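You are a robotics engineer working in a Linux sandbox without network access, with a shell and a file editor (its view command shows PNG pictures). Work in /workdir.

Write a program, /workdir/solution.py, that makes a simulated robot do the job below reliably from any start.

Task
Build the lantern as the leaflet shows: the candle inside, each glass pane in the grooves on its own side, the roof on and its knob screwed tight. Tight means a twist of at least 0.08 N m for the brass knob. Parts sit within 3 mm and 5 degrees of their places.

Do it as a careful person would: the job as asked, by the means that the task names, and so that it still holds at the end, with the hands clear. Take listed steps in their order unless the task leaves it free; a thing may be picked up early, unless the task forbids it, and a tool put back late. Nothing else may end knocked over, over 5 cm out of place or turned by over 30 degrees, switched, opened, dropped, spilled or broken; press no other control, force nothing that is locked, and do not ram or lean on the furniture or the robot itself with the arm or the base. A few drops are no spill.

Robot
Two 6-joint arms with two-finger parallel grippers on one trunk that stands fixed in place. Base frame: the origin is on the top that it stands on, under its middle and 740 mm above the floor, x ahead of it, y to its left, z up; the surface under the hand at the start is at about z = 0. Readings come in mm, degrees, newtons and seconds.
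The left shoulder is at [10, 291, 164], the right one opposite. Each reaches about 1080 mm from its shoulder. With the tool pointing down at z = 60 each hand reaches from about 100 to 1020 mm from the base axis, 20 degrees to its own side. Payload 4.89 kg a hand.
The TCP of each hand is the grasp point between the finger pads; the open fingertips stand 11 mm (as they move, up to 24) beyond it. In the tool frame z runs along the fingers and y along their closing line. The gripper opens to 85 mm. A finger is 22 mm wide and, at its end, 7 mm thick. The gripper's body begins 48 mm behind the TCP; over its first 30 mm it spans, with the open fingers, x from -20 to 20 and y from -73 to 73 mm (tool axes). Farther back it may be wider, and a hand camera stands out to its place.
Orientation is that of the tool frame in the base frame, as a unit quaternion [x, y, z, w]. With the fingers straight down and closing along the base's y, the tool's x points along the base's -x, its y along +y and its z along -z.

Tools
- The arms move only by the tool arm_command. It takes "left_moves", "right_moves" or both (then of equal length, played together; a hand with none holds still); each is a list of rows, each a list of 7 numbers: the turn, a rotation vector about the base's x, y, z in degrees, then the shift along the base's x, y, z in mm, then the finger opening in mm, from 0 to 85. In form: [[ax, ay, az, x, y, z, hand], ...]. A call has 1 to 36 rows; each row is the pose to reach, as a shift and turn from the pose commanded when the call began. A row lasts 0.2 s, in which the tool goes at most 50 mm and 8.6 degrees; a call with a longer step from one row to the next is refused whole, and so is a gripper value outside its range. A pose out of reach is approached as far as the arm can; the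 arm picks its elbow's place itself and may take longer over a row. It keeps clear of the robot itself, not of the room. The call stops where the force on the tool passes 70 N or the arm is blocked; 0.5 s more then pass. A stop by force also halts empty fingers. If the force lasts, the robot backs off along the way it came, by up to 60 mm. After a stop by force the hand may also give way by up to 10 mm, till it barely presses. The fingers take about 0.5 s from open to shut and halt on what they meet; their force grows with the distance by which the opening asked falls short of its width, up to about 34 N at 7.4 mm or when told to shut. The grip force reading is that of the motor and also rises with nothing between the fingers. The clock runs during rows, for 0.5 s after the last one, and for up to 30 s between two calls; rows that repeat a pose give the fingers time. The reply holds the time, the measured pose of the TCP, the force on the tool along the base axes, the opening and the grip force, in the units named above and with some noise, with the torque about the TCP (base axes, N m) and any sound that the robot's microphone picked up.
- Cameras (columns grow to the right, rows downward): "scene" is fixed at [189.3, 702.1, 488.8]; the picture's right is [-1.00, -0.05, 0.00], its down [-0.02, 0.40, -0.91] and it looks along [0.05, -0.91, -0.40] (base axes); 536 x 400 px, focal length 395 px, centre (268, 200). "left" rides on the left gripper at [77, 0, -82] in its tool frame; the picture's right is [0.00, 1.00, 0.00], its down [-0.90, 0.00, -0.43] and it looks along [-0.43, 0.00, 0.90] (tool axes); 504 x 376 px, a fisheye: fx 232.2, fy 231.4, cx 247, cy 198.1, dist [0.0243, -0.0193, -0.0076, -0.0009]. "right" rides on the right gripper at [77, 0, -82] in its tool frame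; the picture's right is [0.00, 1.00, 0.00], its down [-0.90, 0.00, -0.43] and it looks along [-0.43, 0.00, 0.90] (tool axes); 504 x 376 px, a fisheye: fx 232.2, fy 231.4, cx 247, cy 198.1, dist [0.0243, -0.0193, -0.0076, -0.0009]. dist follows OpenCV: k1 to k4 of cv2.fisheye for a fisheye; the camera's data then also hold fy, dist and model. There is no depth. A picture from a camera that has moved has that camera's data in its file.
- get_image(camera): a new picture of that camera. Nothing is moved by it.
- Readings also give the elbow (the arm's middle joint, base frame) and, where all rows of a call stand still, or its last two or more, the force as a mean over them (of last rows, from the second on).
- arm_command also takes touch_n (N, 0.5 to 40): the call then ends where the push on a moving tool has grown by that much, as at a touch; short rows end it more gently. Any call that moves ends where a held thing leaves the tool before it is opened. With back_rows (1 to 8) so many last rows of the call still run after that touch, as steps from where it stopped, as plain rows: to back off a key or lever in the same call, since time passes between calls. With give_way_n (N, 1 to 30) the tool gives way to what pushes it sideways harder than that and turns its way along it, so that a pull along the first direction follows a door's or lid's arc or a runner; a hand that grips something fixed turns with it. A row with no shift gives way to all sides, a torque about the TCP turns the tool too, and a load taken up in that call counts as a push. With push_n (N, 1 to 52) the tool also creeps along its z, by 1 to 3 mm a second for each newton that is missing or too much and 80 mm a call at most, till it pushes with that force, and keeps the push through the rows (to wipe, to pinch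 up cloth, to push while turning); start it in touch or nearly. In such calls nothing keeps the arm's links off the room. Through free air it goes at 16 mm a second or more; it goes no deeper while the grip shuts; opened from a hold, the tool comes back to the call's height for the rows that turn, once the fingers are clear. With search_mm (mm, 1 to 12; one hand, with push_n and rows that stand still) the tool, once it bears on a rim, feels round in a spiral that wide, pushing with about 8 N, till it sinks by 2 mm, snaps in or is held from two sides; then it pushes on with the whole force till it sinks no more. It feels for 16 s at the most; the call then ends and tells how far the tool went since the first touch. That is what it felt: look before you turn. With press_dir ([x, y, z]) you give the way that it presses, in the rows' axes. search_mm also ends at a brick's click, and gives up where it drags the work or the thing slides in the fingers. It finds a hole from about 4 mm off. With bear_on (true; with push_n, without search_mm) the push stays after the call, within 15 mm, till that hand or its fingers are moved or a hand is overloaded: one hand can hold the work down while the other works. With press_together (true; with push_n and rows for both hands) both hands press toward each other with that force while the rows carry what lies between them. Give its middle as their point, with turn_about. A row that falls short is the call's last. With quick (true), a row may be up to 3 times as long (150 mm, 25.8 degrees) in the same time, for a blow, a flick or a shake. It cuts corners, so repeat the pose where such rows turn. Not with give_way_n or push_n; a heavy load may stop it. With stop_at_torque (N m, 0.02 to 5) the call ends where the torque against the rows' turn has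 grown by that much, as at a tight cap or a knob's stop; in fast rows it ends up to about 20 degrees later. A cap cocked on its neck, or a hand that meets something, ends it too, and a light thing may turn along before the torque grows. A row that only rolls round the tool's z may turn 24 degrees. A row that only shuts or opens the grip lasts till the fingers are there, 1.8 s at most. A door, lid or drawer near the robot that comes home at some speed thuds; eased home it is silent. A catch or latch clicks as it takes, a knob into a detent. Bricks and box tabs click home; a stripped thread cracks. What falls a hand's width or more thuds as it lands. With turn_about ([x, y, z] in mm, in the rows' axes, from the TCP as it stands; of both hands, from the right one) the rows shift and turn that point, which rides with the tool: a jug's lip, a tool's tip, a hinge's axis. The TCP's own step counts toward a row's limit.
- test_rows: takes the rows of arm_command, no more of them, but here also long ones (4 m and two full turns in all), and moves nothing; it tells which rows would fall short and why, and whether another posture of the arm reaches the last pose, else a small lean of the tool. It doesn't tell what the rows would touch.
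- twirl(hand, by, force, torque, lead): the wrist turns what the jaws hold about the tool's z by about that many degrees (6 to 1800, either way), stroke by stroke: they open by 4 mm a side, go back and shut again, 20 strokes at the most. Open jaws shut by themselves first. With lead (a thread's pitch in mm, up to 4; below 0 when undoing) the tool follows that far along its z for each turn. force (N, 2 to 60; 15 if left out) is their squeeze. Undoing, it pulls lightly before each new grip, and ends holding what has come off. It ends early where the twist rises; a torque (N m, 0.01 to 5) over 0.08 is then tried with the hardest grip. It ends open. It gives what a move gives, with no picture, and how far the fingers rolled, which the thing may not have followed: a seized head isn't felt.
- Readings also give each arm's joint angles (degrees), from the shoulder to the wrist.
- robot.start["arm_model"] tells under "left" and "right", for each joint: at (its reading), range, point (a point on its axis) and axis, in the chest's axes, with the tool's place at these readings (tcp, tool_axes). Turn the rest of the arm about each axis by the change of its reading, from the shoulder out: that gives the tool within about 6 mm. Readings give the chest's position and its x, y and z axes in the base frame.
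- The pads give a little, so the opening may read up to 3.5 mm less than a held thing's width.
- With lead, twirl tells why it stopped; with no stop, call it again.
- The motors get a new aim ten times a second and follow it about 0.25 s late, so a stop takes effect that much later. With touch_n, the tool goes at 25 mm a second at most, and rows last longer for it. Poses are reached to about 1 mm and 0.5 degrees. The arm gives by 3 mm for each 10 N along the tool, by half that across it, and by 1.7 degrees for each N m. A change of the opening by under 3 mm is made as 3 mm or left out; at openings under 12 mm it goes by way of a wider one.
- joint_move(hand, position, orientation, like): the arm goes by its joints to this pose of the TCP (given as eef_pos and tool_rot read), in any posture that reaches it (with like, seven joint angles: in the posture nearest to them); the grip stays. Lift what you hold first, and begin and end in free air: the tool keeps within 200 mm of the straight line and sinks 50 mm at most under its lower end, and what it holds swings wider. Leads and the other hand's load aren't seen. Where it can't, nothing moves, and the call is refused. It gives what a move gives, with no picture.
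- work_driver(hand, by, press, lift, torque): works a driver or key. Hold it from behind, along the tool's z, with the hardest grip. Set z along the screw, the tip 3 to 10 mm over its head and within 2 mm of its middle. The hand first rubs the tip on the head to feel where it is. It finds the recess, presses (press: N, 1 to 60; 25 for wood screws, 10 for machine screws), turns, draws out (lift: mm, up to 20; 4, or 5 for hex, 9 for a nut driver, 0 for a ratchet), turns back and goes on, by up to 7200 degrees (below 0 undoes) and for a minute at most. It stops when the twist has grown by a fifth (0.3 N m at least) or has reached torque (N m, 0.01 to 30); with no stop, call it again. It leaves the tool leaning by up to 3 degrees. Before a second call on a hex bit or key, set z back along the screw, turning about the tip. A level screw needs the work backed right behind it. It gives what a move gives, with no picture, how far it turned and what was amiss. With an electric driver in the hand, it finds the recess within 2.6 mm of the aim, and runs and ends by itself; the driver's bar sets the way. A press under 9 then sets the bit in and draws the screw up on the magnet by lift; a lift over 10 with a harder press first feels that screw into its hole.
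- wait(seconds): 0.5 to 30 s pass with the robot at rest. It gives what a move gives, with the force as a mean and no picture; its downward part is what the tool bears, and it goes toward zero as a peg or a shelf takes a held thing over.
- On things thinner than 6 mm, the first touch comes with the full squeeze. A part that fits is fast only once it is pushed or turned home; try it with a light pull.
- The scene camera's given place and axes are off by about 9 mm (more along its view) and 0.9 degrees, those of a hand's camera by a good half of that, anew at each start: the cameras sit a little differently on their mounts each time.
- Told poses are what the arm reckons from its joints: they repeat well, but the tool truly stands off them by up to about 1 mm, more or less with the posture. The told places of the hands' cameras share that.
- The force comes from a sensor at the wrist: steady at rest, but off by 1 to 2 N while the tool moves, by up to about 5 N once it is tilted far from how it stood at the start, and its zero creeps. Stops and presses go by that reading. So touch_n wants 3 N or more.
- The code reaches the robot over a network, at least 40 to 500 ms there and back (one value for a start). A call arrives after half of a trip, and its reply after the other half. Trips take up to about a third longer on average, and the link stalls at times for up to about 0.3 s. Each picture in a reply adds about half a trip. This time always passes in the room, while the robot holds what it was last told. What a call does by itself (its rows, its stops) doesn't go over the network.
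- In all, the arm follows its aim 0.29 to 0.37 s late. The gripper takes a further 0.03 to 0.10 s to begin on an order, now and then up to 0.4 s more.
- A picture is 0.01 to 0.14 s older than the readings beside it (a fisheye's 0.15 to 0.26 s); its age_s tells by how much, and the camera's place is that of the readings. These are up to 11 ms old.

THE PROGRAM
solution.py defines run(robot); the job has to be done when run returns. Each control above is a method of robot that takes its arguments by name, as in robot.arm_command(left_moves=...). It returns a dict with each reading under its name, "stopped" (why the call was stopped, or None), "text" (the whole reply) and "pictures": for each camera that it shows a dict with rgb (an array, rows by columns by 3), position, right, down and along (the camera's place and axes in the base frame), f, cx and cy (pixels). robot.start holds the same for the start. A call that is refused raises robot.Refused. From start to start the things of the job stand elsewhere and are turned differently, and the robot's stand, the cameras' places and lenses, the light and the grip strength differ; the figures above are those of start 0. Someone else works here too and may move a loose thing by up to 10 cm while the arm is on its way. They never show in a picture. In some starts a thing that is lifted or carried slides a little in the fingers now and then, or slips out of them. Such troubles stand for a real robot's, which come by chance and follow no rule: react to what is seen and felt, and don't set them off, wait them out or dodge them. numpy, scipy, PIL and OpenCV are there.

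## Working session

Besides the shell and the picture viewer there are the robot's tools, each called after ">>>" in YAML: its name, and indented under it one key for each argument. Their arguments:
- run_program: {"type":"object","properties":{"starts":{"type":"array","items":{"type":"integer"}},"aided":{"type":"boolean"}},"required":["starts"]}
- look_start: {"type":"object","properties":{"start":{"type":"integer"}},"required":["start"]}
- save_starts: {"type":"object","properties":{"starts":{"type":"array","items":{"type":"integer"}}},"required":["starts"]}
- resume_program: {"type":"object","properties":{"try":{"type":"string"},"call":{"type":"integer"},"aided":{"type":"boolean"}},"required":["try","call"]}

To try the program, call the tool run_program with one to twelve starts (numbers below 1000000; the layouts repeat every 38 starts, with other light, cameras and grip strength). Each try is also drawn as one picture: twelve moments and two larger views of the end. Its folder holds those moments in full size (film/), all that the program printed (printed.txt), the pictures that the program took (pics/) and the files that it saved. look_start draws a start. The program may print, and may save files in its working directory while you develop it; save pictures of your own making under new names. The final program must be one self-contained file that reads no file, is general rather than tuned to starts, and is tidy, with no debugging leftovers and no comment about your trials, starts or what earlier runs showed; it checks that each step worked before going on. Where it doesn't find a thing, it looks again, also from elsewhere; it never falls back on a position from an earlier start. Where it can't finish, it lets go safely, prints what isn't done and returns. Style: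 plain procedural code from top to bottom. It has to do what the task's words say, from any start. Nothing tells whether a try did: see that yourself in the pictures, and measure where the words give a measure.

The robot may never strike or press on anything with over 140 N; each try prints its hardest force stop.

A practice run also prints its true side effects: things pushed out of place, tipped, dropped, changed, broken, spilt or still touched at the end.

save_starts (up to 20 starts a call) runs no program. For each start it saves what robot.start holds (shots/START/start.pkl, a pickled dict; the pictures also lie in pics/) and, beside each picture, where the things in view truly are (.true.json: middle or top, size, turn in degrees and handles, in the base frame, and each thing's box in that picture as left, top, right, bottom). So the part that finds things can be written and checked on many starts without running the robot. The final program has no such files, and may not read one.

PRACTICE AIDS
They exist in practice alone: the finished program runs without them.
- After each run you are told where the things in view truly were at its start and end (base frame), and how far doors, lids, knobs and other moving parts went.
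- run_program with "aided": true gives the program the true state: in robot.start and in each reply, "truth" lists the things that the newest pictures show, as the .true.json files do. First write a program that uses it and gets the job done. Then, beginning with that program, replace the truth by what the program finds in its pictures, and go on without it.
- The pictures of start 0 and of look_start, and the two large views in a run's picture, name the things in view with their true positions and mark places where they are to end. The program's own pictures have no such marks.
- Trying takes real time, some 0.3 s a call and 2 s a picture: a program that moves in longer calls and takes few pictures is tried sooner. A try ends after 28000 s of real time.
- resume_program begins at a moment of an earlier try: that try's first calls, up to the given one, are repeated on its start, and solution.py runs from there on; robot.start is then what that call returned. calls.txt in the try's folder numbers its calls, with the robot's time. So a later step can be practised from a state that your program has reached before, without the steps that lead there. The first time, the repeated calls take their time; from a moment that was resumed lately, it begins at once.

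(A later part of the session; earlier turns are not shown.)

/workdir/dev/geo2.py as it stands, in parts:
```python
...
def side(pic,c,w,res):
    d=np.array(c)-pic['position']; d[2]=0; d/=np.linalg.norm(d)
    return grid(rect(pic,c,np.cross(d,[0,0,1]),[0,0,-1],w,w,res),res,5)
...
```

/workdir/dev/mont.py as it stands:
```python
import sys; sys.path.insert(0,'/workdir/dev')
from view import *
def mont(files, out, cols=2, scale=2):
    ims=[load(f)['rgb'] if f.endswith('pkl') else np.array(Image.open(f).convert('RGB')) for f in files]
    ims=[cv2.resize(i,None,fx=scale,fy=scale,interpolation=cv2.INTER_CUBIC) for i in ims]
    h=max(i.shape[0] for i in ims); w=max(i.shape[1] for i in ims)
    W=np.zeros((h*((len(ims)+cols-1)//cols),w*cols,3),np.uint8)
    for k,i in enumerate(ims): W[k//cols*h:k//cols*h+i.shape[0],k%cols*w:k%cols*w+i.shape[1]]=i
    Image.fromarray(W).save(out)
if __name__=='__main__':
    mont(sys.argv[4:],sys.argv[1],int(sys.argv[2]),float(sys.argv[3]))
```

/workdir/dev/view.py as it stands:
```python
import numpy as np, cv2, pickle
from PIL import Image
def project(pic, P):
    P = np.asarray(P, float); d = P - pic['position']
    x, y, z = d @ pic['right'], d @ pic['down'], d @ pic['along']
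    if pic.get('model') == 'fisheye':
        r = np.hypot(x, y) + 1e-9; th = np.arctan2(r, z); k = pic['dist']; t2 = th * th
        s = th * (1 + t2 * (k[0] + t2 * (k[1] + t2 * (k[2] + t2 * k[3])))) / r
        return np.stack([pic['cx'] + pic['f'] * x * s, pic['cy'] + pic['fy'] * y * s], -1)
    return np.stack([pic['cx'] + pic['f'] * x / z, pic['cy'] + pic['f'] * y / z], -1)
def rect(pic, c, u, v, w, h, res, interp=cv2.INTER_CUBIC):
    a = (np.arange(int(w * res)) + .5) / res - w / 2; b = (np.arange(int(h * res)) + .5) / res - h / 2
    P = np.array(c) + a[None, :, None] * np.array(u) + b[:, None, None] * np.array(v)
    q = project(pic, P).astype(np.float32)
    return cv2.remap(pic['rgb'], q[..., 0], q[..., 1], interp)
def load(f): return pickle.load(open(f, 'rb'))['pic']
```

View /workdir/tmp/a.png

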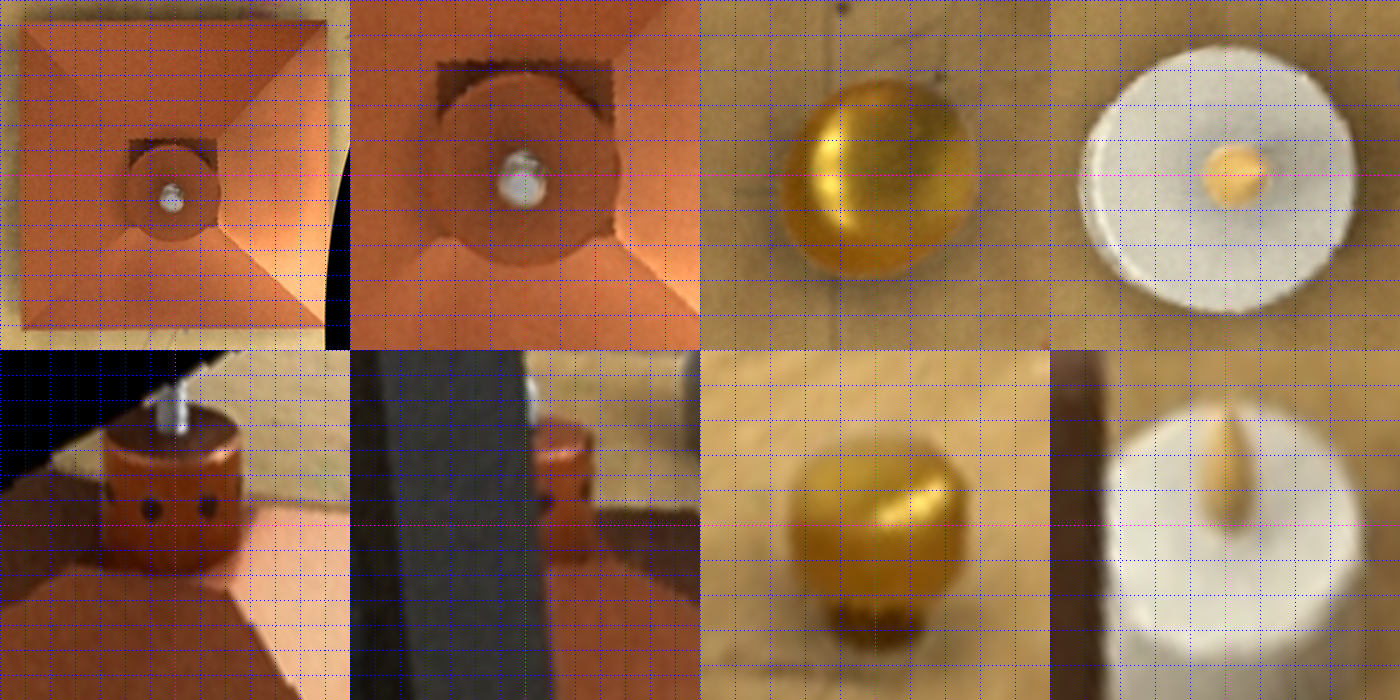

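View /workdir/tmp/b.png

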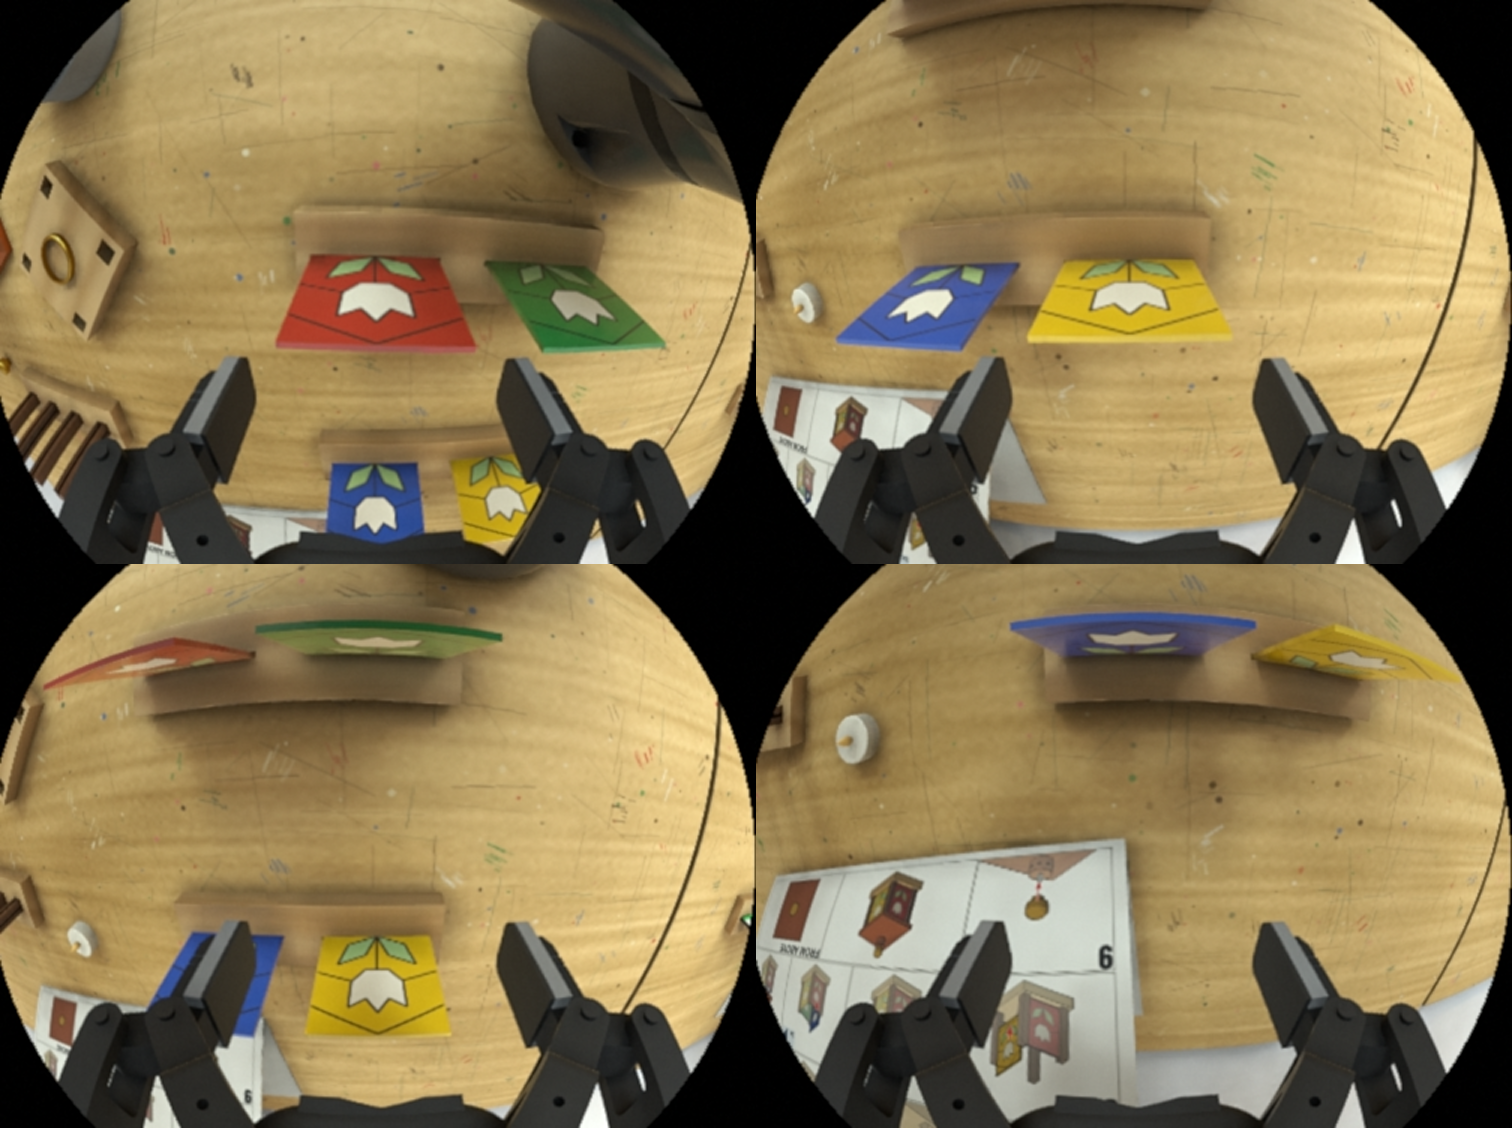

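```bash
cd /workdir
cat > dev/core.py <<'EOF'
import cv2
import numpy as np
from scipy.optimize import least_squares
from scipy.spatial.transform import Rotation

HANDS = ("left", "right")
SIDE = {"left": 1, "right": -1}
OTHER = {"left": "right", "right": "left"}
DOWN = np.diag([-1.0, 1.0, -1.0])
UP = np.array([0.0, 0.0, 1.0])
CAMERA_AT = np.array([77.0, 0.0, -82.0])

state = {}


class Trouble(Exception):
    """A step did not work out."""


# ---------------------------------------------------------------- geometry

def vec(*values):
    return np.array(values, float)


def at_height(point, z):
    return vec(point[0], point[1], z)


def wrap(angle, period=360.0):
    return (angle + period / 2) % period - period / 2


def turn(rotvec):
    return Rotation.from_rotvec(rotvec, degrees=True).as_matrix()


def turn_of(matrix):
    return Rotation.from_matrix(matrix).as_rotvec(degrees=True)


def spin(yaw):
    return turn([0.0, 0.0, yaw])


def heading(direction):
    return float(np.degrees(np.arctan2(direction[1], direction[0])))


def frame(position, axes=None):
    pose = np.eye(4)
    pose[:3, 3] = position
    if axes is not None:
        pose[:3, :3] = axes
    return pose


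def standing(position, yaw=0.0):
    return frame(position, spin(yaw))


def pointing_down(position, yaw):
    return frame(position, spin(yaw) @ DOWN)


def shifted(pose, shift):
    return frame(pose[:3, 3] + shift, pose[:3, :3])


def apply(pose, points):
    return np.asarray(points, float) @ pose[:3, :3].T + pose[:3, 3]


def yaw_of(pose):
    return heading(pose[:3, 0])


def lean_of(pose):
    return float(np.degrees(np.arccos(min(1.0, abs(pose[2, 2])))))


def gap_between(a, b):
    return np.linalg.norm(a[:3, 3] - b[:3, 3]), np.linalg.norm(turn_of(a[:3, :3] @ b[:3, :3].T))


# ---------------------------------------------------------------- moving the arms

def order(method, **arguments):
    reply = getattr(state["robot"], method)(**arguments)
    state["reply"] = reply
    return reply


def reading(hand, name):
    return np.array(state["reply"][hand + "_" + name], float)


def tool_pose(hand):
    return frame(reading(hand, "eef_pos"), Rotation.from_quat(reading(hand, "tool_rot")).as_matrix())


def tool_yaw(hand):
    """Yaw of the tool, counted through as the wrist joint has wound it."""
    joints = reading(hand, "joint angles")
    rough = SIDE[hand] * (joints[6] - joints[0])
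    return rough + wrap(heading(-state[hand]["aim"][:3, 0]) - rough)


def row_to(aim, pose, gap):
    rotation = turn_of(pose[:3, :3] @ aim[:3, :3].T)
    return [float(v) for v in (*rotation, *(pose[:3, 3] - aim[:3, 3]), gap)]


def steps_between(a, b, step, swing=8.0):
    rotation = turn_of(b[:3, :3] @ a[:3, :3].T)
    shift = b[:3, 3] - a[:3, 3]
    count = max(1, int(np.ceil(max(np.linalg.norm(shift) / step, np.linalg.norm(rotation) / swing))))
    return [frame(a[:3, 3] + shift * k / count, turn(rotation * k / count) @ a[:3, :3])
            for k in range(1, count + 1)]


def move(hand, *poses, gap=None, step=40.0, rest=1, **options):
    """Take the tool through the poses in straight lines; returns why it stopped, or None."""
    arm = state[hand]
    arm["gap"] = arm["gap"] if gap is None else gap
    path = [arm["aim"]]
    for pose in poses or [arm["aim"]]:
        path += steps_between(path[-1], pose, step)
    path = path[1:] + [path[-1]] * rest
    for first in range(0, len(path), 36):
        part = path[first:first + 36]
        rows = [row_to(arm["aim"], pose, arm["gap"]) for pose in part]
        reply = order("arm_command", **{hand + "_moves": rows}, **options)
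        off, twist = gap_between(tool_pose(hand), part[-1])
        short = off > 6 or twist > 3
        if reply["stopped"] or short or "push_n" in options or "give_way_n" in options:
            arm["aim"] = tool_pose(hand)
            return reply["stopped"] or ("fell short" if short and not options else None)
        arm["aim"] = part[-1]
    return None


def swing_path(hand, position, yaw):
    """Poses of a straight move with the tool down that winds the wrist to the given yaw."""
    start, yaw0 = state[hand]["aim"][:3, 3], tool_yaw(hand)
    count = 1 + int(abs(yaw - yaw0) // 90)
    return [pointing_down(start + (position - start) * k / count, yaw0 + (yaw - yaw0) * k / count)
            for k in range(1, count + 1)]


# ---------------------------------------------------------------- cameras

def corrected(picture, fix):
    """The camera of a picture with the found errors of its mount and lens taken out."""
    u, _, v = np.linalg.svd(np.stack([picture["right"], picture["down"], picture["along"]], 1))
    told = frame(picture["position"], u @ v)
    zoom = 1 + fix[6] / 100
    return {"rgb": picture["rgb"], "told": told, "picture": picture,
            "pose": told @ frame(fix[:3], turn(fix[3:6])),
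            "focal": vec(picture["f"], picture["fy"]) * zoom,
            "centre": vec(picture["cx"], picture["cy"]) + fix[7:9],
            "dist": np.asarray(picture["dist"], float) + [fix[9] / 100, 0, 0, 0]}


def project(view, points):
    local = (np.asarray(points, float) - view["pose"][:3, 3]) @ view["pose"][:3, :3]
    radius = np.hypot(local[..., 0], local[..., 1]) + 1e-9
    angle = np.arctan2(radius, local[..., 2])
    bent = angle * np.polyval([*view["dist"][::-1], 1], np.minimum(angle, 1.35) ** 2)
    return view["centre"] + view["focal"] * local[..., :2] * (bent / radius)[..., None]


def rays(view, pixels):
    flat = (np.asarray(pixels, float) - view["centre"]) / view["focal"]
    bent = np.linalg.norm(flat, axis=-1) + 1e-9
    angle = bent
    for _ in range(5):
        angle = bent / np.polyval([*view["dist"][::-1], 1], np.minimum(angle, 1.35) ** 2)
    local = np.concatenate([flat * (np.sin(angle) / bent)[..., None], np.cos(angle)[..., None]], -1)
    return local @ view["pose"][:3, :3].T


def on_level(view, pixels, z):
    origin, way = view["pose"][:3, 3], rays(view, pixels)
    return origin + way * ((z - origin[2]) / np.minimum(way[..., 2], -1e-3))[..., None]


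def sample(image, pixels, smooth=cv2.INTER_LINEAR):
    pixels = np.asarray(pixels, np.float32)
    return cv2.remap(image, pixels[..., 0], pixels[..., 1], smooth)


def level_grid(centre, half, pitch, z):
    ticks = np.arange(-half, half + pitch / 2, pitch)
    return np.stack(np.broadcast_arrays(centre[0] + ticks[None, :], centre[1] + ticks[:, None], float(z)), -1)


def look(hand):
    picture = state["robot"].get_image(camera=hand)["pictures"][hand]
    view = corrected(picture, state[hand]["fix"])
    view["tool"] = view["told"] @ state[hand]["mount"]
    view["gap"] = float(reading(hand, "finger_gap"))
    return view


def table_grain(view, grid):
    """The table's fine markings as seen from above, and where they can be trusted."""
    rgb = view["rgb"].astype(np.float32)
    woody = ((rgb[..., 0] > 60) & (rgb[..., 0] > 1.2 * rgb[..., 2])).astype(np.uint8)
    woody = cv2.erode(cv2.morphologyEx(woody, cv2.MORPH_CLOSE, np.ones((5, 5))), np.ones((5, 5)))
    pixels = project(view, grid)
    grain = sample(np.log(rgb.mean(2) + 8), pixels, cv2.INTER_CUBIC)
    offset = grid - view["pose"][:3, 3]
    steep = np.hypot(offset[..., 0], offset[..., 1]) < -1.15 * offset[..., 2]
    usable = sample(woody, pixels, cv2.INTER_NEAREST) * steep
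    return cv2.GaussianBlur(grain, (0, 0), 1) - cv2.GaussianBlur(grain, (0, 0), 4), usable


def match_grain(first, second, grid, reach):
    """Pairs of table points at which two top views show the same marking."""
    half = 14
    rim = half + reach + 1
    usable = np.zeros_like(first[1])
    usable[rim:-rim, rim:-rim] = cv2.erode(first[1] & second[1], np.ones((33, 33)))[rim:-rim, rim:-rim]
    corners = cv2.goodFeaturesToTrack(first[0], 250, 0.003, 14, mask=usable, blockSize=9)
    pairs = []
    for x, y in [] if corners is None else corners[:, 0].astype(int):
        window = second[0][y - rim + 1:y + rim, x - rim + 1:x + rim]
        score = cv2.matchTemplate(window, first[0][y - half:y + half + 1, x - half:x + half + 1], cv2.TM_CCOEFF_NORMED)
        _, best, _, (i, j) = cv2.minMaxLoc(score)
        if best < 0.7 or min(i, j) == 0 or max(i, j) == 2 * reach:
            continue
        s = score[j - 1:j + 2, i - 1:i + 2]
        skew = (s[2, 2] + s[0, 0] - s[2, 0] - s[0, 2]) / 4
        curve = np.array([[s[1, 0] + s[1, 2] - 2 * best, skew], [skew, s[0, 1] + s[2, 1] - 2 * best]])
        if np.linalg.eigvalsh(curve)[1] < -0.03:
            slide = vec(i, j) - reach - np.linalg.solve(curve, [(s[1, 2] - s[1, 0]) / 2, (s[2, 1] - s[0, 1]) / 2])
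            pairs.append([grid[y, x], grid[y, x] + vec(*slide, 0)])
    return np.array(pairs).reshape(-1, 2, 3)


def calibrate(views):
    """Errors of a hand camera's mount and lens, from views of the table that have to agree."""
    spread = vec(3, 3, 6, 0.6, 0.6, 0.6, 1, 1, 1, 1, 0.15, 0.15)
    grid = level_grid(np.mean([view["tool"][:3, 3] for view in views], 0), 330, 1.0, 0)

    def adjusted(fix):
        result = [corrected(view["picture"], fix) for view in views]
        for new, view in zip(result, views):
            pivot = view["tool"][:3, 3]
            new["pose"] = frame(pivot, turn([fix[10], fix[11], 0])) @ frame(-pivot) @ new["pose"]
        return result

    def misfit(fix):
        cameras = adjusted(fix)
        apart = np.concatenate([(on_level(cameras[i], a, 0) - on_level(cameras[j], b, 0))[:, :2].ravel()
                                for i, j, a, b in links])
        return np.r_[np.sign(apart) * np.sqrt(np.log1p((apart / scatter) ** 2)), 3 * fix / spread]

    fix = np.zeros(12)
    for reach, scatter in ((20, 2.0), (4, 0.6), (2, 0.3)):
        cameras = adjusted(fix)
        grains = [table_grain(camera, grid) for camera in cameras]
        links = []
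        for j in range(len(views)):
            for i in range(j):
                pairs = match_grain(grains[i], grains[j], grid, reach)
                links.append((i, j, project(cameras[i], pairs[:, 0]), project(cameras[j], pairs[:, 1])))
        solved = least_squares(misfit, fix, x_scale=spread, max_nfev=25)
        fix = solved.x
    return fix, int((np.abs(solved.fun[:-12]) < 1).sum() // 2)


# ---------------------------------------------------------------- fitting a part's edges to pictures

def line(a, b, outward, pitch=1.5, trim=1.0):
    """Points along a straight edge; each row is the point, the edge's direction and its outer side."""
    a, b = vec(*a), vec(*b)
    length = np.linalg.norm(b - a)
    way = (b - a) / length
    spots = np.linspace(trim, length - trim, max(2, int((length - 2 * trim) / pitch) + 1))
    return np.array([[a + way * s, way, outward] for s in spots], float)


def square(centre, half, pitch=1.5, trim=1.5):
    return np.concatenate([
        line(centre + spin(a) @ vec(half, -half, 0), centre + spin(a) @ vec(half, half, 0), spin(a)[:, 0], pitch, trim)
        for a in (0, 90, 180, 270)])


def circle(z, radius, count=60):
    return np.array([[spin(a)[:, 0] * radius + UP * z, spin(a)[:, 1], spin(a)[:, 0]]
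                     for a in np.arange(count) * 360 / count])


def unhidden(view, points):
    """Which points lie in the picture and clear of the hand's own fingers."""
    pixels = project(view, points)
    height, width = view["rgb"].shape[:2]
    inside = (np.abs(pixels - [width / 2, height / 2]) < [width / 2 - 4, height / 2 - 4]).all(-1)
    inside &= np.linalg.norm(pixels - [width / 2, height / 2], axis=-1) < 0.48 * width
    to_tool = np.linalg.inv(view["tool"])
    eye, local = apply(to_tool, view["pose"][:3, 3]), apply(to_tool, points)
    tips = 26 - 13 * (view["gap"] / 85) ** 2
    for x in (12.0, 0.0, -12.0):
        share = (eye[0] - x) / np.maximum(eye[0] - local[..., 0], 1e-6)
        cut = eye + (local - eye) * share[..., None]
        fingers = (np.abs(cut[..., 1]) > view["gap"] / 2 - 1) & (np.abs(cut[..., 1]) < 75) & (cut[..., 2] < tips)
        inside &= ~((share < 1) & (fingers | (cut[..., 2] < -40)))
    return inside


def find_edges(view, shade, edges, reach, least):
    """For each model point, the nearby pixel at which the shade rises most toward the outer side."""
    pixels = project(view, edges[:, 0])
    along = project(view, edges[:, 0] + 0.1 * edges[:, 1]) - pixels
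    normal = along[:, ::-1] * [1, -1] / (np.linalg.norm(along, axis=1)[:, None] + 1e-9)
    normal *= np.sign(((project(view, edges[:, 0] + 0.1 * edges[:, 2]) - pixels) * normal).sum(1))[:, None]
    offsets = np.arange(-reach - 1, reach + 1.01, 0.25)
    profile = sample(shade, pixels[:, None] + offsets[None, :, None] * normal[:, None], cv2.INTER_CUBIC)
    rise = cv2.GaussianBlur(profile[:, 4:] - profile[:, :-4], (9, 1), 1.5)
    offsets = offsets[2:-2]
    best = np.argmax((rise * (1 - 0.4 * (offsets / (reach + 1)) ** 2))[:, 1:-1], 1) + 1
    before, peak, after = (rise[np.arange(len(best)), best + k] for k in (-1, 0, 1))
    bend = np.minimum(before - 2 * peak + after, -1e-9)
    found = offsets[best] + 0.25 * np.clip((before - after) / (2 * bend), -2, 2)
    good = (peak > least) & (np.abs(found) < reach)
    return pixels + normal * found[:, None], normal, good


def fit_edges(views, shade_of, model, pose, spread, reaches=(5, 2.5, 1.5), least=0.04):
    """Pose at which the model's edges lie on the pictured ones, and the share of edges that do.

    model(view, pose) lists the edges that the view shows, in the part's own frame.
    spread tells how far the part may be off along and about its own axes.
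    """
    spread = vec(*spread)
    free = np.flatnonzero(spread)
    shades = [shade_of(view["rgb"].astype(np.float32)) for view in views]

    def posed(values):
        full = np.zeros(6)
        full[free] = values[:-1]
        return pose @ frame(full[:3], turn(full[3:]))

    def distances(values):
        return np.concatenate([((project(view, apply(posed(values), points)) - pixels) * normal).sum(1) + values[-1]
                               for view, points, pixels, normal in seen])

    def misfit(values):
        apart = distances(values) / scatter
        return np.r_[np.sign(apart) * np.sqrt(np.log1p(apart ** 2)), values / np.r_[spread[free], 0.1]]

    values = np.zeros(len(free) + 1)
    for reach in reaches:
        seen, total, now, scatter = [], 0, posed(values), reach / 4
        for view, shade in zip(views, shades):
            edges = model(view, now)
            edges = edges[unhidden(view, apply(now, edges[:, 0]))]
            if len(edges):
                placed = edges @ now[:3, :3].T + [now[:3, 3], np.zeros(3), np.zeros(3)]
                pixels, normal, good = find_edges(view, shade, placed, reach, least)
                seen.append((view, edges[good, 0], pixels[good], normal[good]))
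                total += len(edges)
        if sum(len(entry[1]) for entry in seen) < 8:
            return pose, 0.0
        values = least_squares(misfit, values, max_nfev=15).x
    state["last_fit"] = (views, seen, posed(values), values)
    return posed(values), float((np.abs(distances(values)) < 0.7).sum() / total)


def brightness(rgb):
    grey = rgb.mean(2)
    return grey / np.percentile(grey, 75)


def begin(robot):
    state.update(robot=robot, reply=robot.start)
    for hand in HANDS:
        pose = tool_pose(hand)
        told = corrected(robot.start["pictures"][hand], np.zeros(10))["told"]
        mount = np.linalg.inv(frame(CAMERA_AT, pose[:3, :3].T @ told[:3, :3]))
        state[hand] = {"aim": pose, "gap": 85.0, "fix": np.zeros(12), "mount": mount}
EOF
cat > dev/dbg.py <<'EOF'

# ---- dev helpers
import pickle, json, time
np.set_printoptions(suppress=True, linewidth=200, precision=2)
LOG = open('log.txt', 'a')
def log(*a):
    print(*a, file=LOG); LOG.flush()
def show(h, tag=''):
    r = state['reply']
    log(f"{tag:10s} {h[0]} t{r['time_s']} p{r[h+'_eef_pos']} aim{np.round(state[h]['aim'][:3,3],1)} F{r[h+'_wrist_force']} T{r[h+'_ft_torque']} gap {r[h+'_finger_gap']} gf {r[h+'_gripper_force']} stop {r['stopped']}",
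        {k: v for k, v in r.items() if not k.startswith(('left', 'right', 'chest', 'time', 'truth', 'pictures', 'text', 'stopped'))} or '')
def keep(view, name):
    pickle.dump(view, open(name + '.pkl', 'wb')); return view
def ps(pose):
    return f"{np.round(pose[:3,3],2)} yaw {yaw_of(pose):.2f} z-axis {np.round(np.degrees(pose[:2,2]),2)}"
def truth(name):
    return [t for t in state['truth'] if t['name'] == name]
def cal_hand(h):
    sg = SIDE[h]; views = []
    for p, y in (((330, sg * 100, 330), 0), ((300, sg * 100, 200), 0), ((300, sg * 100, 200), sg * -110), ((300, sg * 100, 200), sg * 110), ((300, 0, 200), 0)):
        move(h, *swing_path(h, vec(*p), y), rest=2); views.append(look(h))
    t = time.process_time()
    state[h]['fix'], n = calibrate(views)
    log('cal', h, state[h]['fix'], n, time.process_time() - t)
    pickle.dump(views, open(f'cal_{h}.pkl', 'wb'))
EOF
cat > dev/e1.py <<'EOF'
SOCKETS = np.concatenate([square(spin(a) @ vec(45, 45, 0) + UP * 22, 8.25) for a in (0, 90, 180, 270)])
def post_top(view, pose):
    return square(UP * 130, 8, 1.0, 1.0)
def fit_base(v, pose):
    return fit_edges([v], brightness, lambda v, p: SOCKETS, pose, (5, 5, 1, 0, 0, 5))
def run(robot):
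    begin(robot); state['truth'] = robot.start['truth']
    for h in HANDS: move(h, shifted(state[h]['aim'], UP * (380 - state[h]['aim'][2, 3])))
    move('left', pointing_down(vec(520, 420, 420), 0))
    h = 'right'
    cal_hand(h)
    t = truth('lantern base')[0]; base = standing(at_height(t['centre'], 0), wrap(t['yaw'], 90))
    for y, z in ((0, 120), (90, 120), (-90, 120), (0, 180)):
        yy = yaw_of(base) + y
        move(h, *swing_path(h, at_height(base[:3, 3], z) + spin(yy) @ vec(50, 0, 0), yy), rest=2)
        b, q = fit_base(keep(look(h), f'base{y}_{z}'), base); log('base', ps(b), q, state['last_fit'][3])
    base = b
    yy = yaw_of(base)
    c = vec(*truth('battery candle')[0]['centre'])
    move(h, *swing_path(h, at_height(c, 180), yy), gap=60)
    move(h, pointing_down(at_height(c, 30.5), yy)); show(h, 'at candle')
    move(h, gap=0, rest=0); show(h, 'grip')
    move(h, pointing_down(at_height(c, 90), yy), rest=3); show(h, 'lift'); keep(look(h), 'candle_held')
    move(h, pointing_down(at_height(base[:3, 3], 90), yy), pointing_down(at_height(base[:3, 3], 65), yy), rest=3); show(h, 'over'); keep(look(h), 'candle_over')
    move(h, pointing_down(at_height(base[:3, 3], 48), yy), step=2, touch_n=4, rest=0); show(h, 'down')
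    order('wait', seconds=0.5); show(h, 'wait')
    move(h, gap=55, rest=0); show(h, 'open')
    move(h, pointing_down(at_height(base[:3, 3], 180), yy)); keep(look(h), 'candle_done')
    for i, t in enumerate(truth('grooved post')):
        post = standing(at_height(t['centre'], 6), t['yaw'])
        gy = wrap(t['yaw'] - (90 if i % 2 else 0), 180); gy = gy + 180 if gy < -90 else gy
        move(h, *swing_path(h, at_height(post[:3, 3], 175) + spin(gy) @ vec(77, 0, 0), gy), gap=40, rest=2)
        post, q = fit_edges([keep(look(h), f'post{i}')], brightness, post_top, post, (5, 5, 0, 0, 0, 5)); log('post', ps(post), q, t['centre'], t['yaw'], state['last_fit'][3])
        gy += wrap(yaw_of(post) - gy, 90)
        move(h, pointing_down(at_height(post[:3, 3], 175), gy), pointing_down(at_height(post[:3, 3], 124), gy), rest=2); show(h, 'at post')
        move(h, gap=0, rest=0); show(h, 'grip')
        move(h, pointing_down(at_height(post[:3, 3], 150), gy), step=5, rest=3); show(h, 'out')
        move(h, pointing_down(at_height(post[:3, 3], 275), gy))
        py = yaw_of(post)
        cands = [(abs(gy + d), gy + d, k) for k in range(4) for d in [wrap(yaw_of(base) + 90 * k - py)] if k not in state.setdefault('used', [])]
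        _, ty, k = min(cands); state['used'].append(k)
        s = apply(base, spin(90 * k) @ vec(-45, -45, 0)) + spin(ty) @ vec(*[(0, 0), (0, 1.0), (1.5, 0), (0, -2.5)][i], 0)
        move(h, *swing_path(h, at_height(s, 275), ty))
        move(h, pointing_down(at_height(s, 144), ty), rest=3); show(h, 'over'); keep(look(h), f'post{i}_over')
        for z in (141, 139, 137, 135, 130, 126, 124, 123, 122, 121, 120):
            move(h, pointing_down(at_height(s, z), ty), step=1, rest=3); show(h, f'z{z}')
            if reading(h, 'wrist_force')[2] > 12: break
        keep(look(h), f'post{i}_down')
        if z > 128:
            move(h, pointing_down(at_height(s, 141), ty))
            move(h, push_n=12, search_mm=4, rest=3); show(h, 'search'); log(state['reply']['text'][-600:])
        move(h, shifted(state[h]['aim'], UP * 6), step=1, rest=3); show(h, 'pull')
        move(h, shifted(state[h]['aim'], -UP * 6), step=1, rest=3); show(h, 'push')
        move(h, gap=35, rest=0)
        move(h, pointing_down(at_height(s, 190), ty), rest=2)
        b, q = fit_base(keep(look(h), f'post{i}_done'), base); log('base', ps(b), q)
EOF
cat dev/core.py dev/dbg.py dev/e1.py > solution.py
```

```text
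(no output)
```

>>> run_program:
  starts: [10]
  aided: true

```text
start 10: the program ran to its end; ended at 234 s after 132 calls; force stops 0; side effects: none; picture: runs/007_start10/film.png
truly, at the start (base frame, mm): lantern base middle [262.0, 1.0, 15.0], turned -101.0 degrees; grooved post middle [350.0, -159.0, 71.0], turned 110.0 degrees; grooved post middle [367.0, -204.0, 71.0], turned -160.0 degrees; grooved post middle [383.0, -249.0, 71.0], turned 110.0 degrees; grooved post middle [400.0, -294.0, 71.0], turned -160.0 degrees; battery candle middle [380.0, 26.0, 17.0], turned 0.0 degrees; glass pane middle [188.0, 261.0, 60.0], turned -110.0 degrees; glass pane middle [386.0, 303.0, 60.0], turned -95.0 degrees; glass pane middle [227.0, 368.0, 60.0], turned -110.0 degrees; glass pane middle [378.0, 189.0, 60.0], turned -95.0 degrees; copper roof middle [232.0, -245.0, 32.0], turned 93.0 degrees; brass knob middle [403.0, -45.0, 13.0], turned 6.0 degrees; lantern leaflet middle [578.0, 129.0, 133.0], turned -94.0 degrees; post holder middle [375.0, -227.0, 11.0], turned -70.0 degrees; pane holder middle [382.0, 246.0, 10.0], turned -95.0 degrees; pane holder middle [206.0, 315.0, 10.0], turned -110.0 degrees
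truly, at the end (base frame, mm): lantern base middle [264.0, -1.0, 15.0], turned -100.0 degrees; grooved post middle [317.0, 36.0, 69.0], turned 170.0 degrees; grooved post middle [228.0, 53.0, 69.0], turned -100.0 degrees; grooved post middle [301.0, -53.0, 69.0], turned 80.0 degrees; grooved post middle [217.0, 0.0, 69.0], turned -10.0 degrees; battery candle middle [263.0, 0.0, 39.0], turned 0.0 degrees; glass pane middle [188.0, 261.0, 60.0], turned -110.0 degrees; glass pane middle [386.0, 303.0, 60.0], turned -95.0 degrees; glass pane middle [227.0, 368.0, 60.0], turned -110.0 degrees; glass pane middle [378.0, 189.0, 60.0], turned -95.0 degrees; copper roof middle [232.0, -245.0, 32.0], turned 93.0 degrees; brass knob middle [403.0, -45.0, 13.0], turned 6.0 degrees; post holder middle [374.0, -227.0, 11.0], turned -70.0 degrees; pane holder middle [382.0, 246.0, 10.0], turned -95.0 degrees; pane holder middle [206.0, 315.0, 10.0], turned -110.0 degrees; lantern leaflet middle [578.0, 129.0, 133.0], turned -94.0 degrees
```

```bash
cd /workdir; cat $(ls -d runs/* | tail -1)/log.txt | cut -c1-190
```

```text
cal right [ 0.66  0.36  3.41 -0.17  0.49 -0.18  0.09  0.56 -0.05 -0.15  0.06  0.  ] 1031 2.776767972
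base [262.16   1.31  -0.11] yaw -10.86 z-axis [0. 0.] 1.0 [ 0.1   0.34 -0.11  0.14 -0.03]
base [261.7    1.29  -0.35] yaw -10.87 z-axis [0. 0.] 1.0 [-0.35  0.23 -0.35  0.13 -0.06]
base [262.05   1.12  -0.29] yaw -10.82 z-axis [0. 0.] 1.0 [ 0.03  0.13 -0.29  0.18 -0.08]
base [262.21   1.38  -0.41] yaw -10.84 z-axis [0. 0.] 1.0 [ 0.13  0.41 -0.41  0.16 -0.12]
at candle  r t45.1 p[380.3, 25.4, 31.0] aim[380.   26.   30.5] F[0.0, 0.1, 0.1] T[-0.01, 0.0, 0.0] gap 60.0 gf 0.1 stop None 
grip       r t46.8 p[380.3, 25.4, 31.1] aim[380.   26.   30.5] F[0.1, 0.1, 0.3] T[-0.01, 0.0, 0.01] gap 36.5 gf 26.5 stop None 
lift       r t48.5 p[379.7, 25.9, 90.5] aim[380.  26.  90.] F[-0.3, 0.0, -0.7] T[0.01, -0.04, 0.0] gap 36.5 gf 27.2 stop None 
over       r t50.9 p[262.2, 1.4, 64.9] aim[262.2   1.4  65. ] F[0.3, 0.1, 0.6] T[-0.02, 0.04, 0.01] gap 36.5 gf 26.2 stop None 
down       r t53.3 p[262.3, 1.9, 53.1] aim[262.3   1.9  53.1] F[0.1, -0.4, 1.0] T[0.07, 0.01, 0.01] gap 36.5 gf 26.5 stop stopped in row 9 (right hand): the force on the tool changed by as m
wait       r t54.4 p[262.3, 1.8, 53.1] aim[262.3   1.9  53.1] F[0.0, -0.4, 0.9] T[0.06, -0.02, 0.01] gap 36.5 gf 26.3 stop None 
open       r t55.5 p[262.3, 1.9, 53.1] aim[262.3   1.9  53.1] F[-0.1, -0.7, 0.7] T[0.09, -0.02, 0.01] gap 55.1 gf 0.1 stop None 
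post [ 349.99 -159.18    6.  ] yaw 110.14 z-axis [0. 0.] 0.9166666666666666 [350.0, -159.0, 71.0] 110.0 [-0.17  0.07  0.14 -0.08]
at post    r t62.1 p[350.2, -159.7, 124.2] aim[ 350.  -159.2  124. ] F[0.0, -0.4, 0.2] T[0.05, 0.0, 0.01] gap 40.3 gf 0.1 stop None 
grip       r t63.1 p[350.2, -159.7, 124.3] aim[ 350.  -159.2  124. ] F[0.2, -0.5, 0.2] T[0.07, 0.01, 0.01] gap 15.9 gf 26.9 stop None 
out        r t65.6 p[350.2, -159.7, 149.9] aim[ 350.  -159.2  150. ] F[-0.2, -0.3, -0.7] T[0.05, -0.04, 0.0] gap 15.9 gf 26.7 stop None 
over       r t71.8 p[314.6, 37.0, 144.0] aim[314.9  37.1 144. ] F[0.3, 0.0, 0.2] T[0.0, 0.04, 0.01] gap 15.9 gf 26.6 stop None 
z141       r t73.8 p[314.4, 36.7, 140.6] aim[314.9  37.1 141. ] F[0.1, -0.3, -0.1] T[0.04, 0.01, 0.01] gap 15.9 gf 26.9 stop None 
z139       r t75.5 p[314.6, 36.9, 138.6] aim[314.9  37.1 139. ] F[0.1, -0.1, 0.0] T[0.01, 0.01, 0.01] gap 15.9 gf 26.6 stop None 
z137       r t77.4 p[315.2, 37.1, 136.8] aim[314.9  37.1 137. ] F[0.2, -0.3, 0.1] T[0.03, -0.03, 0.02] gap 15.9 gf 27.0 stop None 
z135       r t79.1 p[315.0, 36.9, 134.6] aim[314.9  37.1 135. ] F[0.0, -0.3, -0.1] T[0.03, 0.0, 0.01] gap 15.9 gf 26.8 stop None 
z130       r t81.4 p[314.8, 36.9, 130.0] aim[314.9  37.1 130. ] F[-0.1, 0.0, -0.1] T[0.02, -0.02, 0.01] gap 15.9 gf 26.8 stop None 
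z126       r t83.4 p[315.1, 37.1, 125.5] aim[314.9  37.1 126. ] F[-0.1, -0.3, 0.0] T[0.04, -0.02, 0.01] gap 15.9 gf 26.7 stop None 
z124       r t85.2 p[315.1, 36.9, 124.3] aim[314.9  37.1 124. ] F[-0.1, -0.1, 0.3] T[0.0, -0.01, 0.01] gap 15.9 gf 27.1 stop None 
z123       r t86.6 p[315.2, 36.9, 123.1] aim[314.9  37.1 123. ] F[0.0, -0.2, 0.4] T[0.02, 0.0, 0.0] gap 15.9 gf 26.7 stop None 
z122       r t88.1 p[315.1, 37.0, 122.5] aim[314.9  37.1 122. ] F[0.0, -0.5, 0.3] T[0.09, 0.02, 0.01] gap 15.9 gf 26.5 stop None 
z121       r t89.6 p[315.1, 37.1, 122.4] aim[314.9  37.1 121. ] F[-0.2, -0.5, 2.7] T[0.05, 0.03, 0.01] gap 15.9 gf 26.6 stop None 
z120       r t91.1 p[315.3, 37.2, 122.4] aim[314.9  37.1 120. ] F[-0.3, -0.9, 5.3] T[0.02, 0.09, 0.01] gap 15.9 gf 26.6 stop None 
pull       r t93.8 p[315.4, 37.1, 126.1] aim[314.9  37.1 126. ] F[0.1, -0.5, -0.5] T[0.07, 0.01, 0.0] gap 15.9 gf 27.5 stop None 
push       r t96.3 p[315.7, 37.3, 122.3] aim[314.9  37.1 120. ] F[-0.3, -1.1, 4.9] T[0.05, 0.05, 0.0] gap 15.9 gf 26.4 stop None 
base [262.03   0.69  -1.12] yaw -10.98 z-axis [0. 0.] 0.8875
post [ 366.59 -204.42    6.  ] yaw -160.48 z-axis [0. 0.] 0.9166666666666666 [367.0, -204.0, 71.0] -160.0 [ 0.52  0.25 -0.48 -0.08]
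at post    r t104.3 p[366.3, -205.0, 124.1] aim[ 366.6 -204.4  124. ] F[0.0, -0.2, -0.1] T[0.03, -0.01, 0.01] gap 40.0 gf 0.0 stop None 
grip       r t105.4 p[366.4, -205.0, 124.2] aim[ 366.6 -204.4  124. ] F[0.4, -0.3, 0.4] T[0.08, -0.04, 0.01] gap 15.9 gf 27.1 stop None 
out        r t107.9 p[366.8, -205.1, 150.0] aim[ 366.6 -204.4  150. ] F[0.2, -0.2, -1.2] T[0.03, 0.02, 0.0] gap 15.9 gf 26.8 stop None 
over       r t114.1 p[227.1, 54.4, 144.4] aim[226.7  55.  144. ] F[0.1, 0.0, -0.6] T[0.0, 0.01, -0.01] gap 15.9 gf 26.9 stop None 
z141       r t116.1 p[227.2, 54.4, 140.8] aim[226.7  55.  141. ] F[0.0, -0.1, -0.4] T[0.0, -0.01, 0.01] gap 15.9 gf 26.2 stop None 
z139       r t117.8 p[227.1, 54.3, 138.5] aim[226.7  55.  139. ] F[0.2, -0.2, -0.2] T[0.02, 0.03, 0.0] gap 15.9 gf 27.0 stop None 
z137       r t119.5 p[227.2, 54.0, 136.6] aim[226.7  55.  137. ] F[0.4, -0.5, -0.3] T[0.01, 0.07, -0.01] gap 15.9 gf 26.0 stop None 
z135       r t121.1 p[227.3, 53.9, 135.4] aim[226.7  55.  135. ] F[0.1, -0.5, -0.3] T[0.02, 0.03, 0.01] gap 15.9 gf 26.6 stop None 
z130       r t123.4 p[227.3, 54.0, 130.0] aim[226.7  55.  130. ] F[0.2, -0.4, -0.2] T[0.02, 0.02, 0.0] gap 15.9 gf 26.4 stop None 
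z126       r t125.5 p[227.1, 54.0, 125.7] aim[226.7  55.  126. ] F[0.1, -0.1, 0.0] T[0.02, 0.0, 0.01] gap 15.9 gf 26.7 stop None 
z124       r t127.2 p[227.4, 54.8, 123.8] aim[226.7  55.  124. ] F[0.1, -1.2, -0.4] T[-0.03, 0.03, 0.0] gap 15.9 gf 27.4 stop None 
z123       r t128.7 p[227.2, 54.7, 122.5] aim[226.7  55.  123. ] F[0.2, -0.8, -0.3] T[0.03, 0.02, 0.0] gap 15.9 gf 26.6 stop None 
z122       r t130.2 p[227.2, 54.7, 122.5] aim[226.7  55.  122. ] F[0.3, -0.5, -0.3] T[0.0, 0.03, 0.0] gap 15.9 gf 27.5 stop None 
z121       r t131.7 p[227.3, 54.7, 122.1] aim[226.7  55.  121. ] F[0.2, -0.9, 2.5] T[0.01, 0.06, 0.0] gap 15.9 gf 26.7 stop None 
z120       r t133.1 p[227.3, 54.8, 122.0] aim[226.7  55.  120. ] F[0.1, -1.2, 5.3] T[-0.04, 0.09, 0.0] gap 15.9 gf 26.7 stop None 
pull       r t135.8 p[227.0, 54.7, 125.9] aim[226.7  55.  126. ] F[0.2, -0.1, -0.8] T[0.01, 0.02, 0.0] gap 15.9 gf 26.6 stop None 
push       r t138.3 p[227.2, 54.7, 121.9] aim[226.7  55.  120. ] F[0.0, -0.8, 5.1] T[-0.06, 0.1, 0.0] gap 15.9 gf 26.6 stop None 
base [261.51   1.76  -0.45] yaw -10.85 z-axis [0. 0.] 0.8083333333333333
post [ 382.92 -249.61    6.  ] yaw 110.79 z-axis [0. 0.] 0.9333333333333333 [383.0, -249.0, 71.0] 110.0 [-0.55  0.28  0.79 -0.12]
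at post    r t146.7 p[383.1, -249.6, 123.6] aim[ 382.9 -249.6  124. ] F[0.1, -0.1, 0.3] T[0.02, 0.02, 0.0] gap 40.3 gf 0.0 stop None 
grip       r t147.7 p[383.2, -250.4, 123.9] aim[ 382.9 -249.6  124. ] F[0.2, -0.1, -0.3] T[0.02, 0.03, 0.0] gap 15.9 gf 26.6 stop None 
out        r t150.2 p[382.8, -250.3, 149.4] aim[ 382.9 -249.6  150. ] F[0.3, -0.5, -1.0] T[0.07, 0.03, -0.01] gap 15.9 gf 26.9 stop None 
over       r t156.1 p[297.5, -53.5, 144.1] aim[297.7 -52.8 144. ] F[0.3, -0.2, 0.1] T[0.03, 0.02, 0.0] gap 15.9 gf 26.9 stop None 
z141       r t158.1 p[297.7, -53.5, 140.6] aim[297.7 -52.8 141. ] F[-0.3, -0.1, 0.0] T[0.01, -0.04, 0.0] gap 15.9 gf 26.5 stop None 
z139       r t159.8 p[297.7, -53.5, 139.7] aim[297.7 -52.8 139. ] F[0.1, -0.4, 2.8] T[0.0, 0.08, 0.0] gap 15.9 gf 27.0 stop None 
z137       r t161.5 p[297.8, -53.0, 137.4] aim[297.7 -52.8 137. ] F[0.0, 0.8, 1.3] T[0.15, -0.05, 0.0] gap 15.9 gf 26.9 stop None 
z135       r t163.1 p[298.0, -52.9, 134.9] aim[297.7 -52.8 135. ] F[-0.3, 0.0, -0.2] T[0.08, -0.06, 0.01] gap 15.9 gf 26.7 stop None 
z130       r t165.4 p[298.1, -53.0, 129.7] aim[297.7 -52.8 130. ] F[0.3, -0.1, 0.0] T[0.12, 0.02, 0.0] gap 15.9 gf 27.0 stop None 
z126       r t167.5 p[298.0, -53.1, 126.5] aim[297.7 -52.8 126. ] F[0.3, -0.4, 0.0] T[0.12, 0.04, 0.0] gap 15.9 gf 26.8 stop None 
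z124       r t169.2 p[297.9, -52.8, 124.0] aim[297.7 -52.8 124. ] F[0.3, -0.1, -0.1] T[0.06, 0.04, -0.01] gap 15.9 gf 26.0 stop None 
z123       r t170.6 p[298.0, -52.8, 122.9] aim[297.7 -52.8 123. ] F[0.0, -0.3, -0.2] T[0.07, -0.01, 0.0] gap 15.9 gf 26.8 stop None 
z122       r t172.1 p[297.9, -52.9, 121.8] aim[297.7 -52.8 122. ] F[0.1, -0.1, 0.0] T[0.04, 0.0, 0.0] gap 15.9 gf 26.5 stop None 
z121       r t173.6 p[297.9, -52.9, 121.6] aim[297.7 -52.8 121. ] F[-0.1, -0.3, 2.7] T[0.07, -0.01, 0.0] gap 15.9 gf 26.9 stop None 
z120       r t175.1 p[298.0, -52.8, 121.5] aim[297.7 -52.8 120. ] F[-0.3, -0.5, 5.7] T[0.02, 0.03, -0.01] gap 15.9 gf 26.7 stop None 
pull       r t177.7 p[297.7, -53.1, 125.6] aim[297.7 -52.8 126. ] F[0.1, -0.5, -0.6] T[0.07, 0.01, -0.01] gap 15.9 gf 26.5 stop None 
push       r t180.1 p[297.9, -53.0, 121.6] aim[297.7 -52.8 120. ] F[-0.2, -0.2, 4.2] T[-0.05, 0.08, 0.0] gap 15.9 gf 26.7 stop None 
base [261.82   1.39  -0.27] yaw -11.23 z-axis [0. 0.] 0.6125
post [ 399.66 -294.81    6.  ] yaw -159.81 z-axis [0. 0.] 0.9 [400.0, -294.0, 71.0] -160.0 [ 0.6   0.65  0.19 -0.07]
at post    r t188.2 p[399.9, -295.5, 124.2] aim[ 399.7 -294.8  124. ] F[0.3, -0.3, -0.1] T[0.05, 0.03, 0.0] gap 40.0 gf 0.1 stop None 
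grip       r t189.2 p[399.9, -295.6, 124.3] aim[ 399.7 -294.8  124. ] F[0.1, -0.3, 0.5] T[0.02, 0.05, 0.0] gap 15.9 gf 26.9 stop None 
out        r t191.7 p[399.6, -295.5, 150.3] aim[ 399.7 -294.8  150. ] F[0.1, -0.1, -1.2] T[0.01, -0.01, -0.01] gap 15.9 gf 26.9 stop None 
over       r t200.4 p[212.5, -35.4, 143.9] aim[212.  -34.8 144. ] F[0.3, 0.0, -0.2] T[0.0, 0.03, 0.0] gap 15.9 gf 26.4 stop None 
z141       r t202.3 p[212.5, -35.5, 140.6] aim[212.  -34.8 141. ] F[0.3, 0.1, 0.1] T[-0.01, 0.05, 0.01] gap 15.9 gf 26.8 stop None 
z139       r t204.0 p[212.6, -35.3, 140.3] aim[212.  -34.8 139. ] F[0.3, -0.2, 3.1] T[-0.03, 0.09, 0.01] gap 15.9 gf 26.4 stop None 
z137       r t205.7 p[212.7, -35.0, 140.2] aim[212.  -34.8 137. ] F[-0.4, -0.5, 8.4] T[-0.09, 0.1, 0.0] gap 15.9 gf 26.8 stop None 
z135       r t207.4 p[212.9, -34.8, 140.0] aim[212.  -34.8 135. ] F[-0.5, -0.1, 12.9] T[-0.02, 0.11, 0.0] gap 15.9 gf 27.0 stop None 
search     r t225.9 p[210.7, -32.2, 137.5] aim[210.7 -32.2 137.5] F[1.3, -0.6, 7.6] T[-0.13, -0.02, -0.01] gap 15.9 gf 27.0 stop None {'the right tool went since the first touch': [-1.1, 3.0
w: [18.9, 399.9, 586.9]
right_eef_pos: [210.7, -32.2, 137.5]
right_tool_rot: [-0.639, 0.769, -0.003, 0.002]
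right_wrist_force: [1.3, -0.6, 7.6]
right_mean force: [0.72, 0.36, 7.29]
right_ft_torque: [-0.13, -0.02, -0.01]
right_finger_gap: 15.9
right_gripper_force: 27.0
right_joint angles: [50.2, -5.3, 0.0, 127.3, 122.3, 90.3, -29.4]
right_elbow: [29.9, -445.1, 586.9]
right joints allow a turn about the tool's z of: [200.0, -140.0]
the right tool went since the first touch: [-1.1, 3.0, -2.5]
chest position: [0.1, -0.2, 164.1]
chest axes: [[1.0, 0.0, 0.0001], [0.0, 1.0, 0.0], [-0.0001, 0.0, 1.0]]
pull       r t228.4 p[210.4, -32.4, 140.5] aim[210.7 -32.2 143.5] F[0.1, -0.1, -0.9] T[0.02, 0.01, 0.0] gap 15.9 gf 26.4 stop None 
push       r t230.9 p[210.7, -32.1, 138.2] aim[210.7 -32.2 137.5] F[0.0, -0.5, 7.3] T[-0.03, 0.08, 0.0] gap 15.9 gf 27.0 stop None 
base [261.31   0.86   0.16] yaw -7.22 z-axis [0. 0.] 0.35833333333333334
```

```bash
cd /workdir
sed -i "s/if f.endswith('pkl') else/if f.endswith('pkl') else/; " dev/mont.py; python3 - <<'EOF'
s=open('/workdir/dev/view.py').read()
s=s.replace("def load(f): return pickle.load(open(f, 'rb'))['pic']","def load(f):\n    d = pickle.load(open(f, 'rb'))\n    return d.get('pic', d)")
open('/workdir/dev/view.py','w').write(s)
EOF
cd runs/007_start10; python3 ../../dev/mont.py ../../tmp/a.png 3 1.3 candle_over.pkl post0_over.pkl post2_over.pkl post2_done.pkl post3_down.pkl post3_done.pkl; ls film
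```

```text
00_0s.png
01_20s.png
02_38s.png
03_54s.png
04_72s.png
05_90s.png
06_102s.png
07_121s.png
08_145s.png
09_172s.png
10_192s.png
11_234s.png
```

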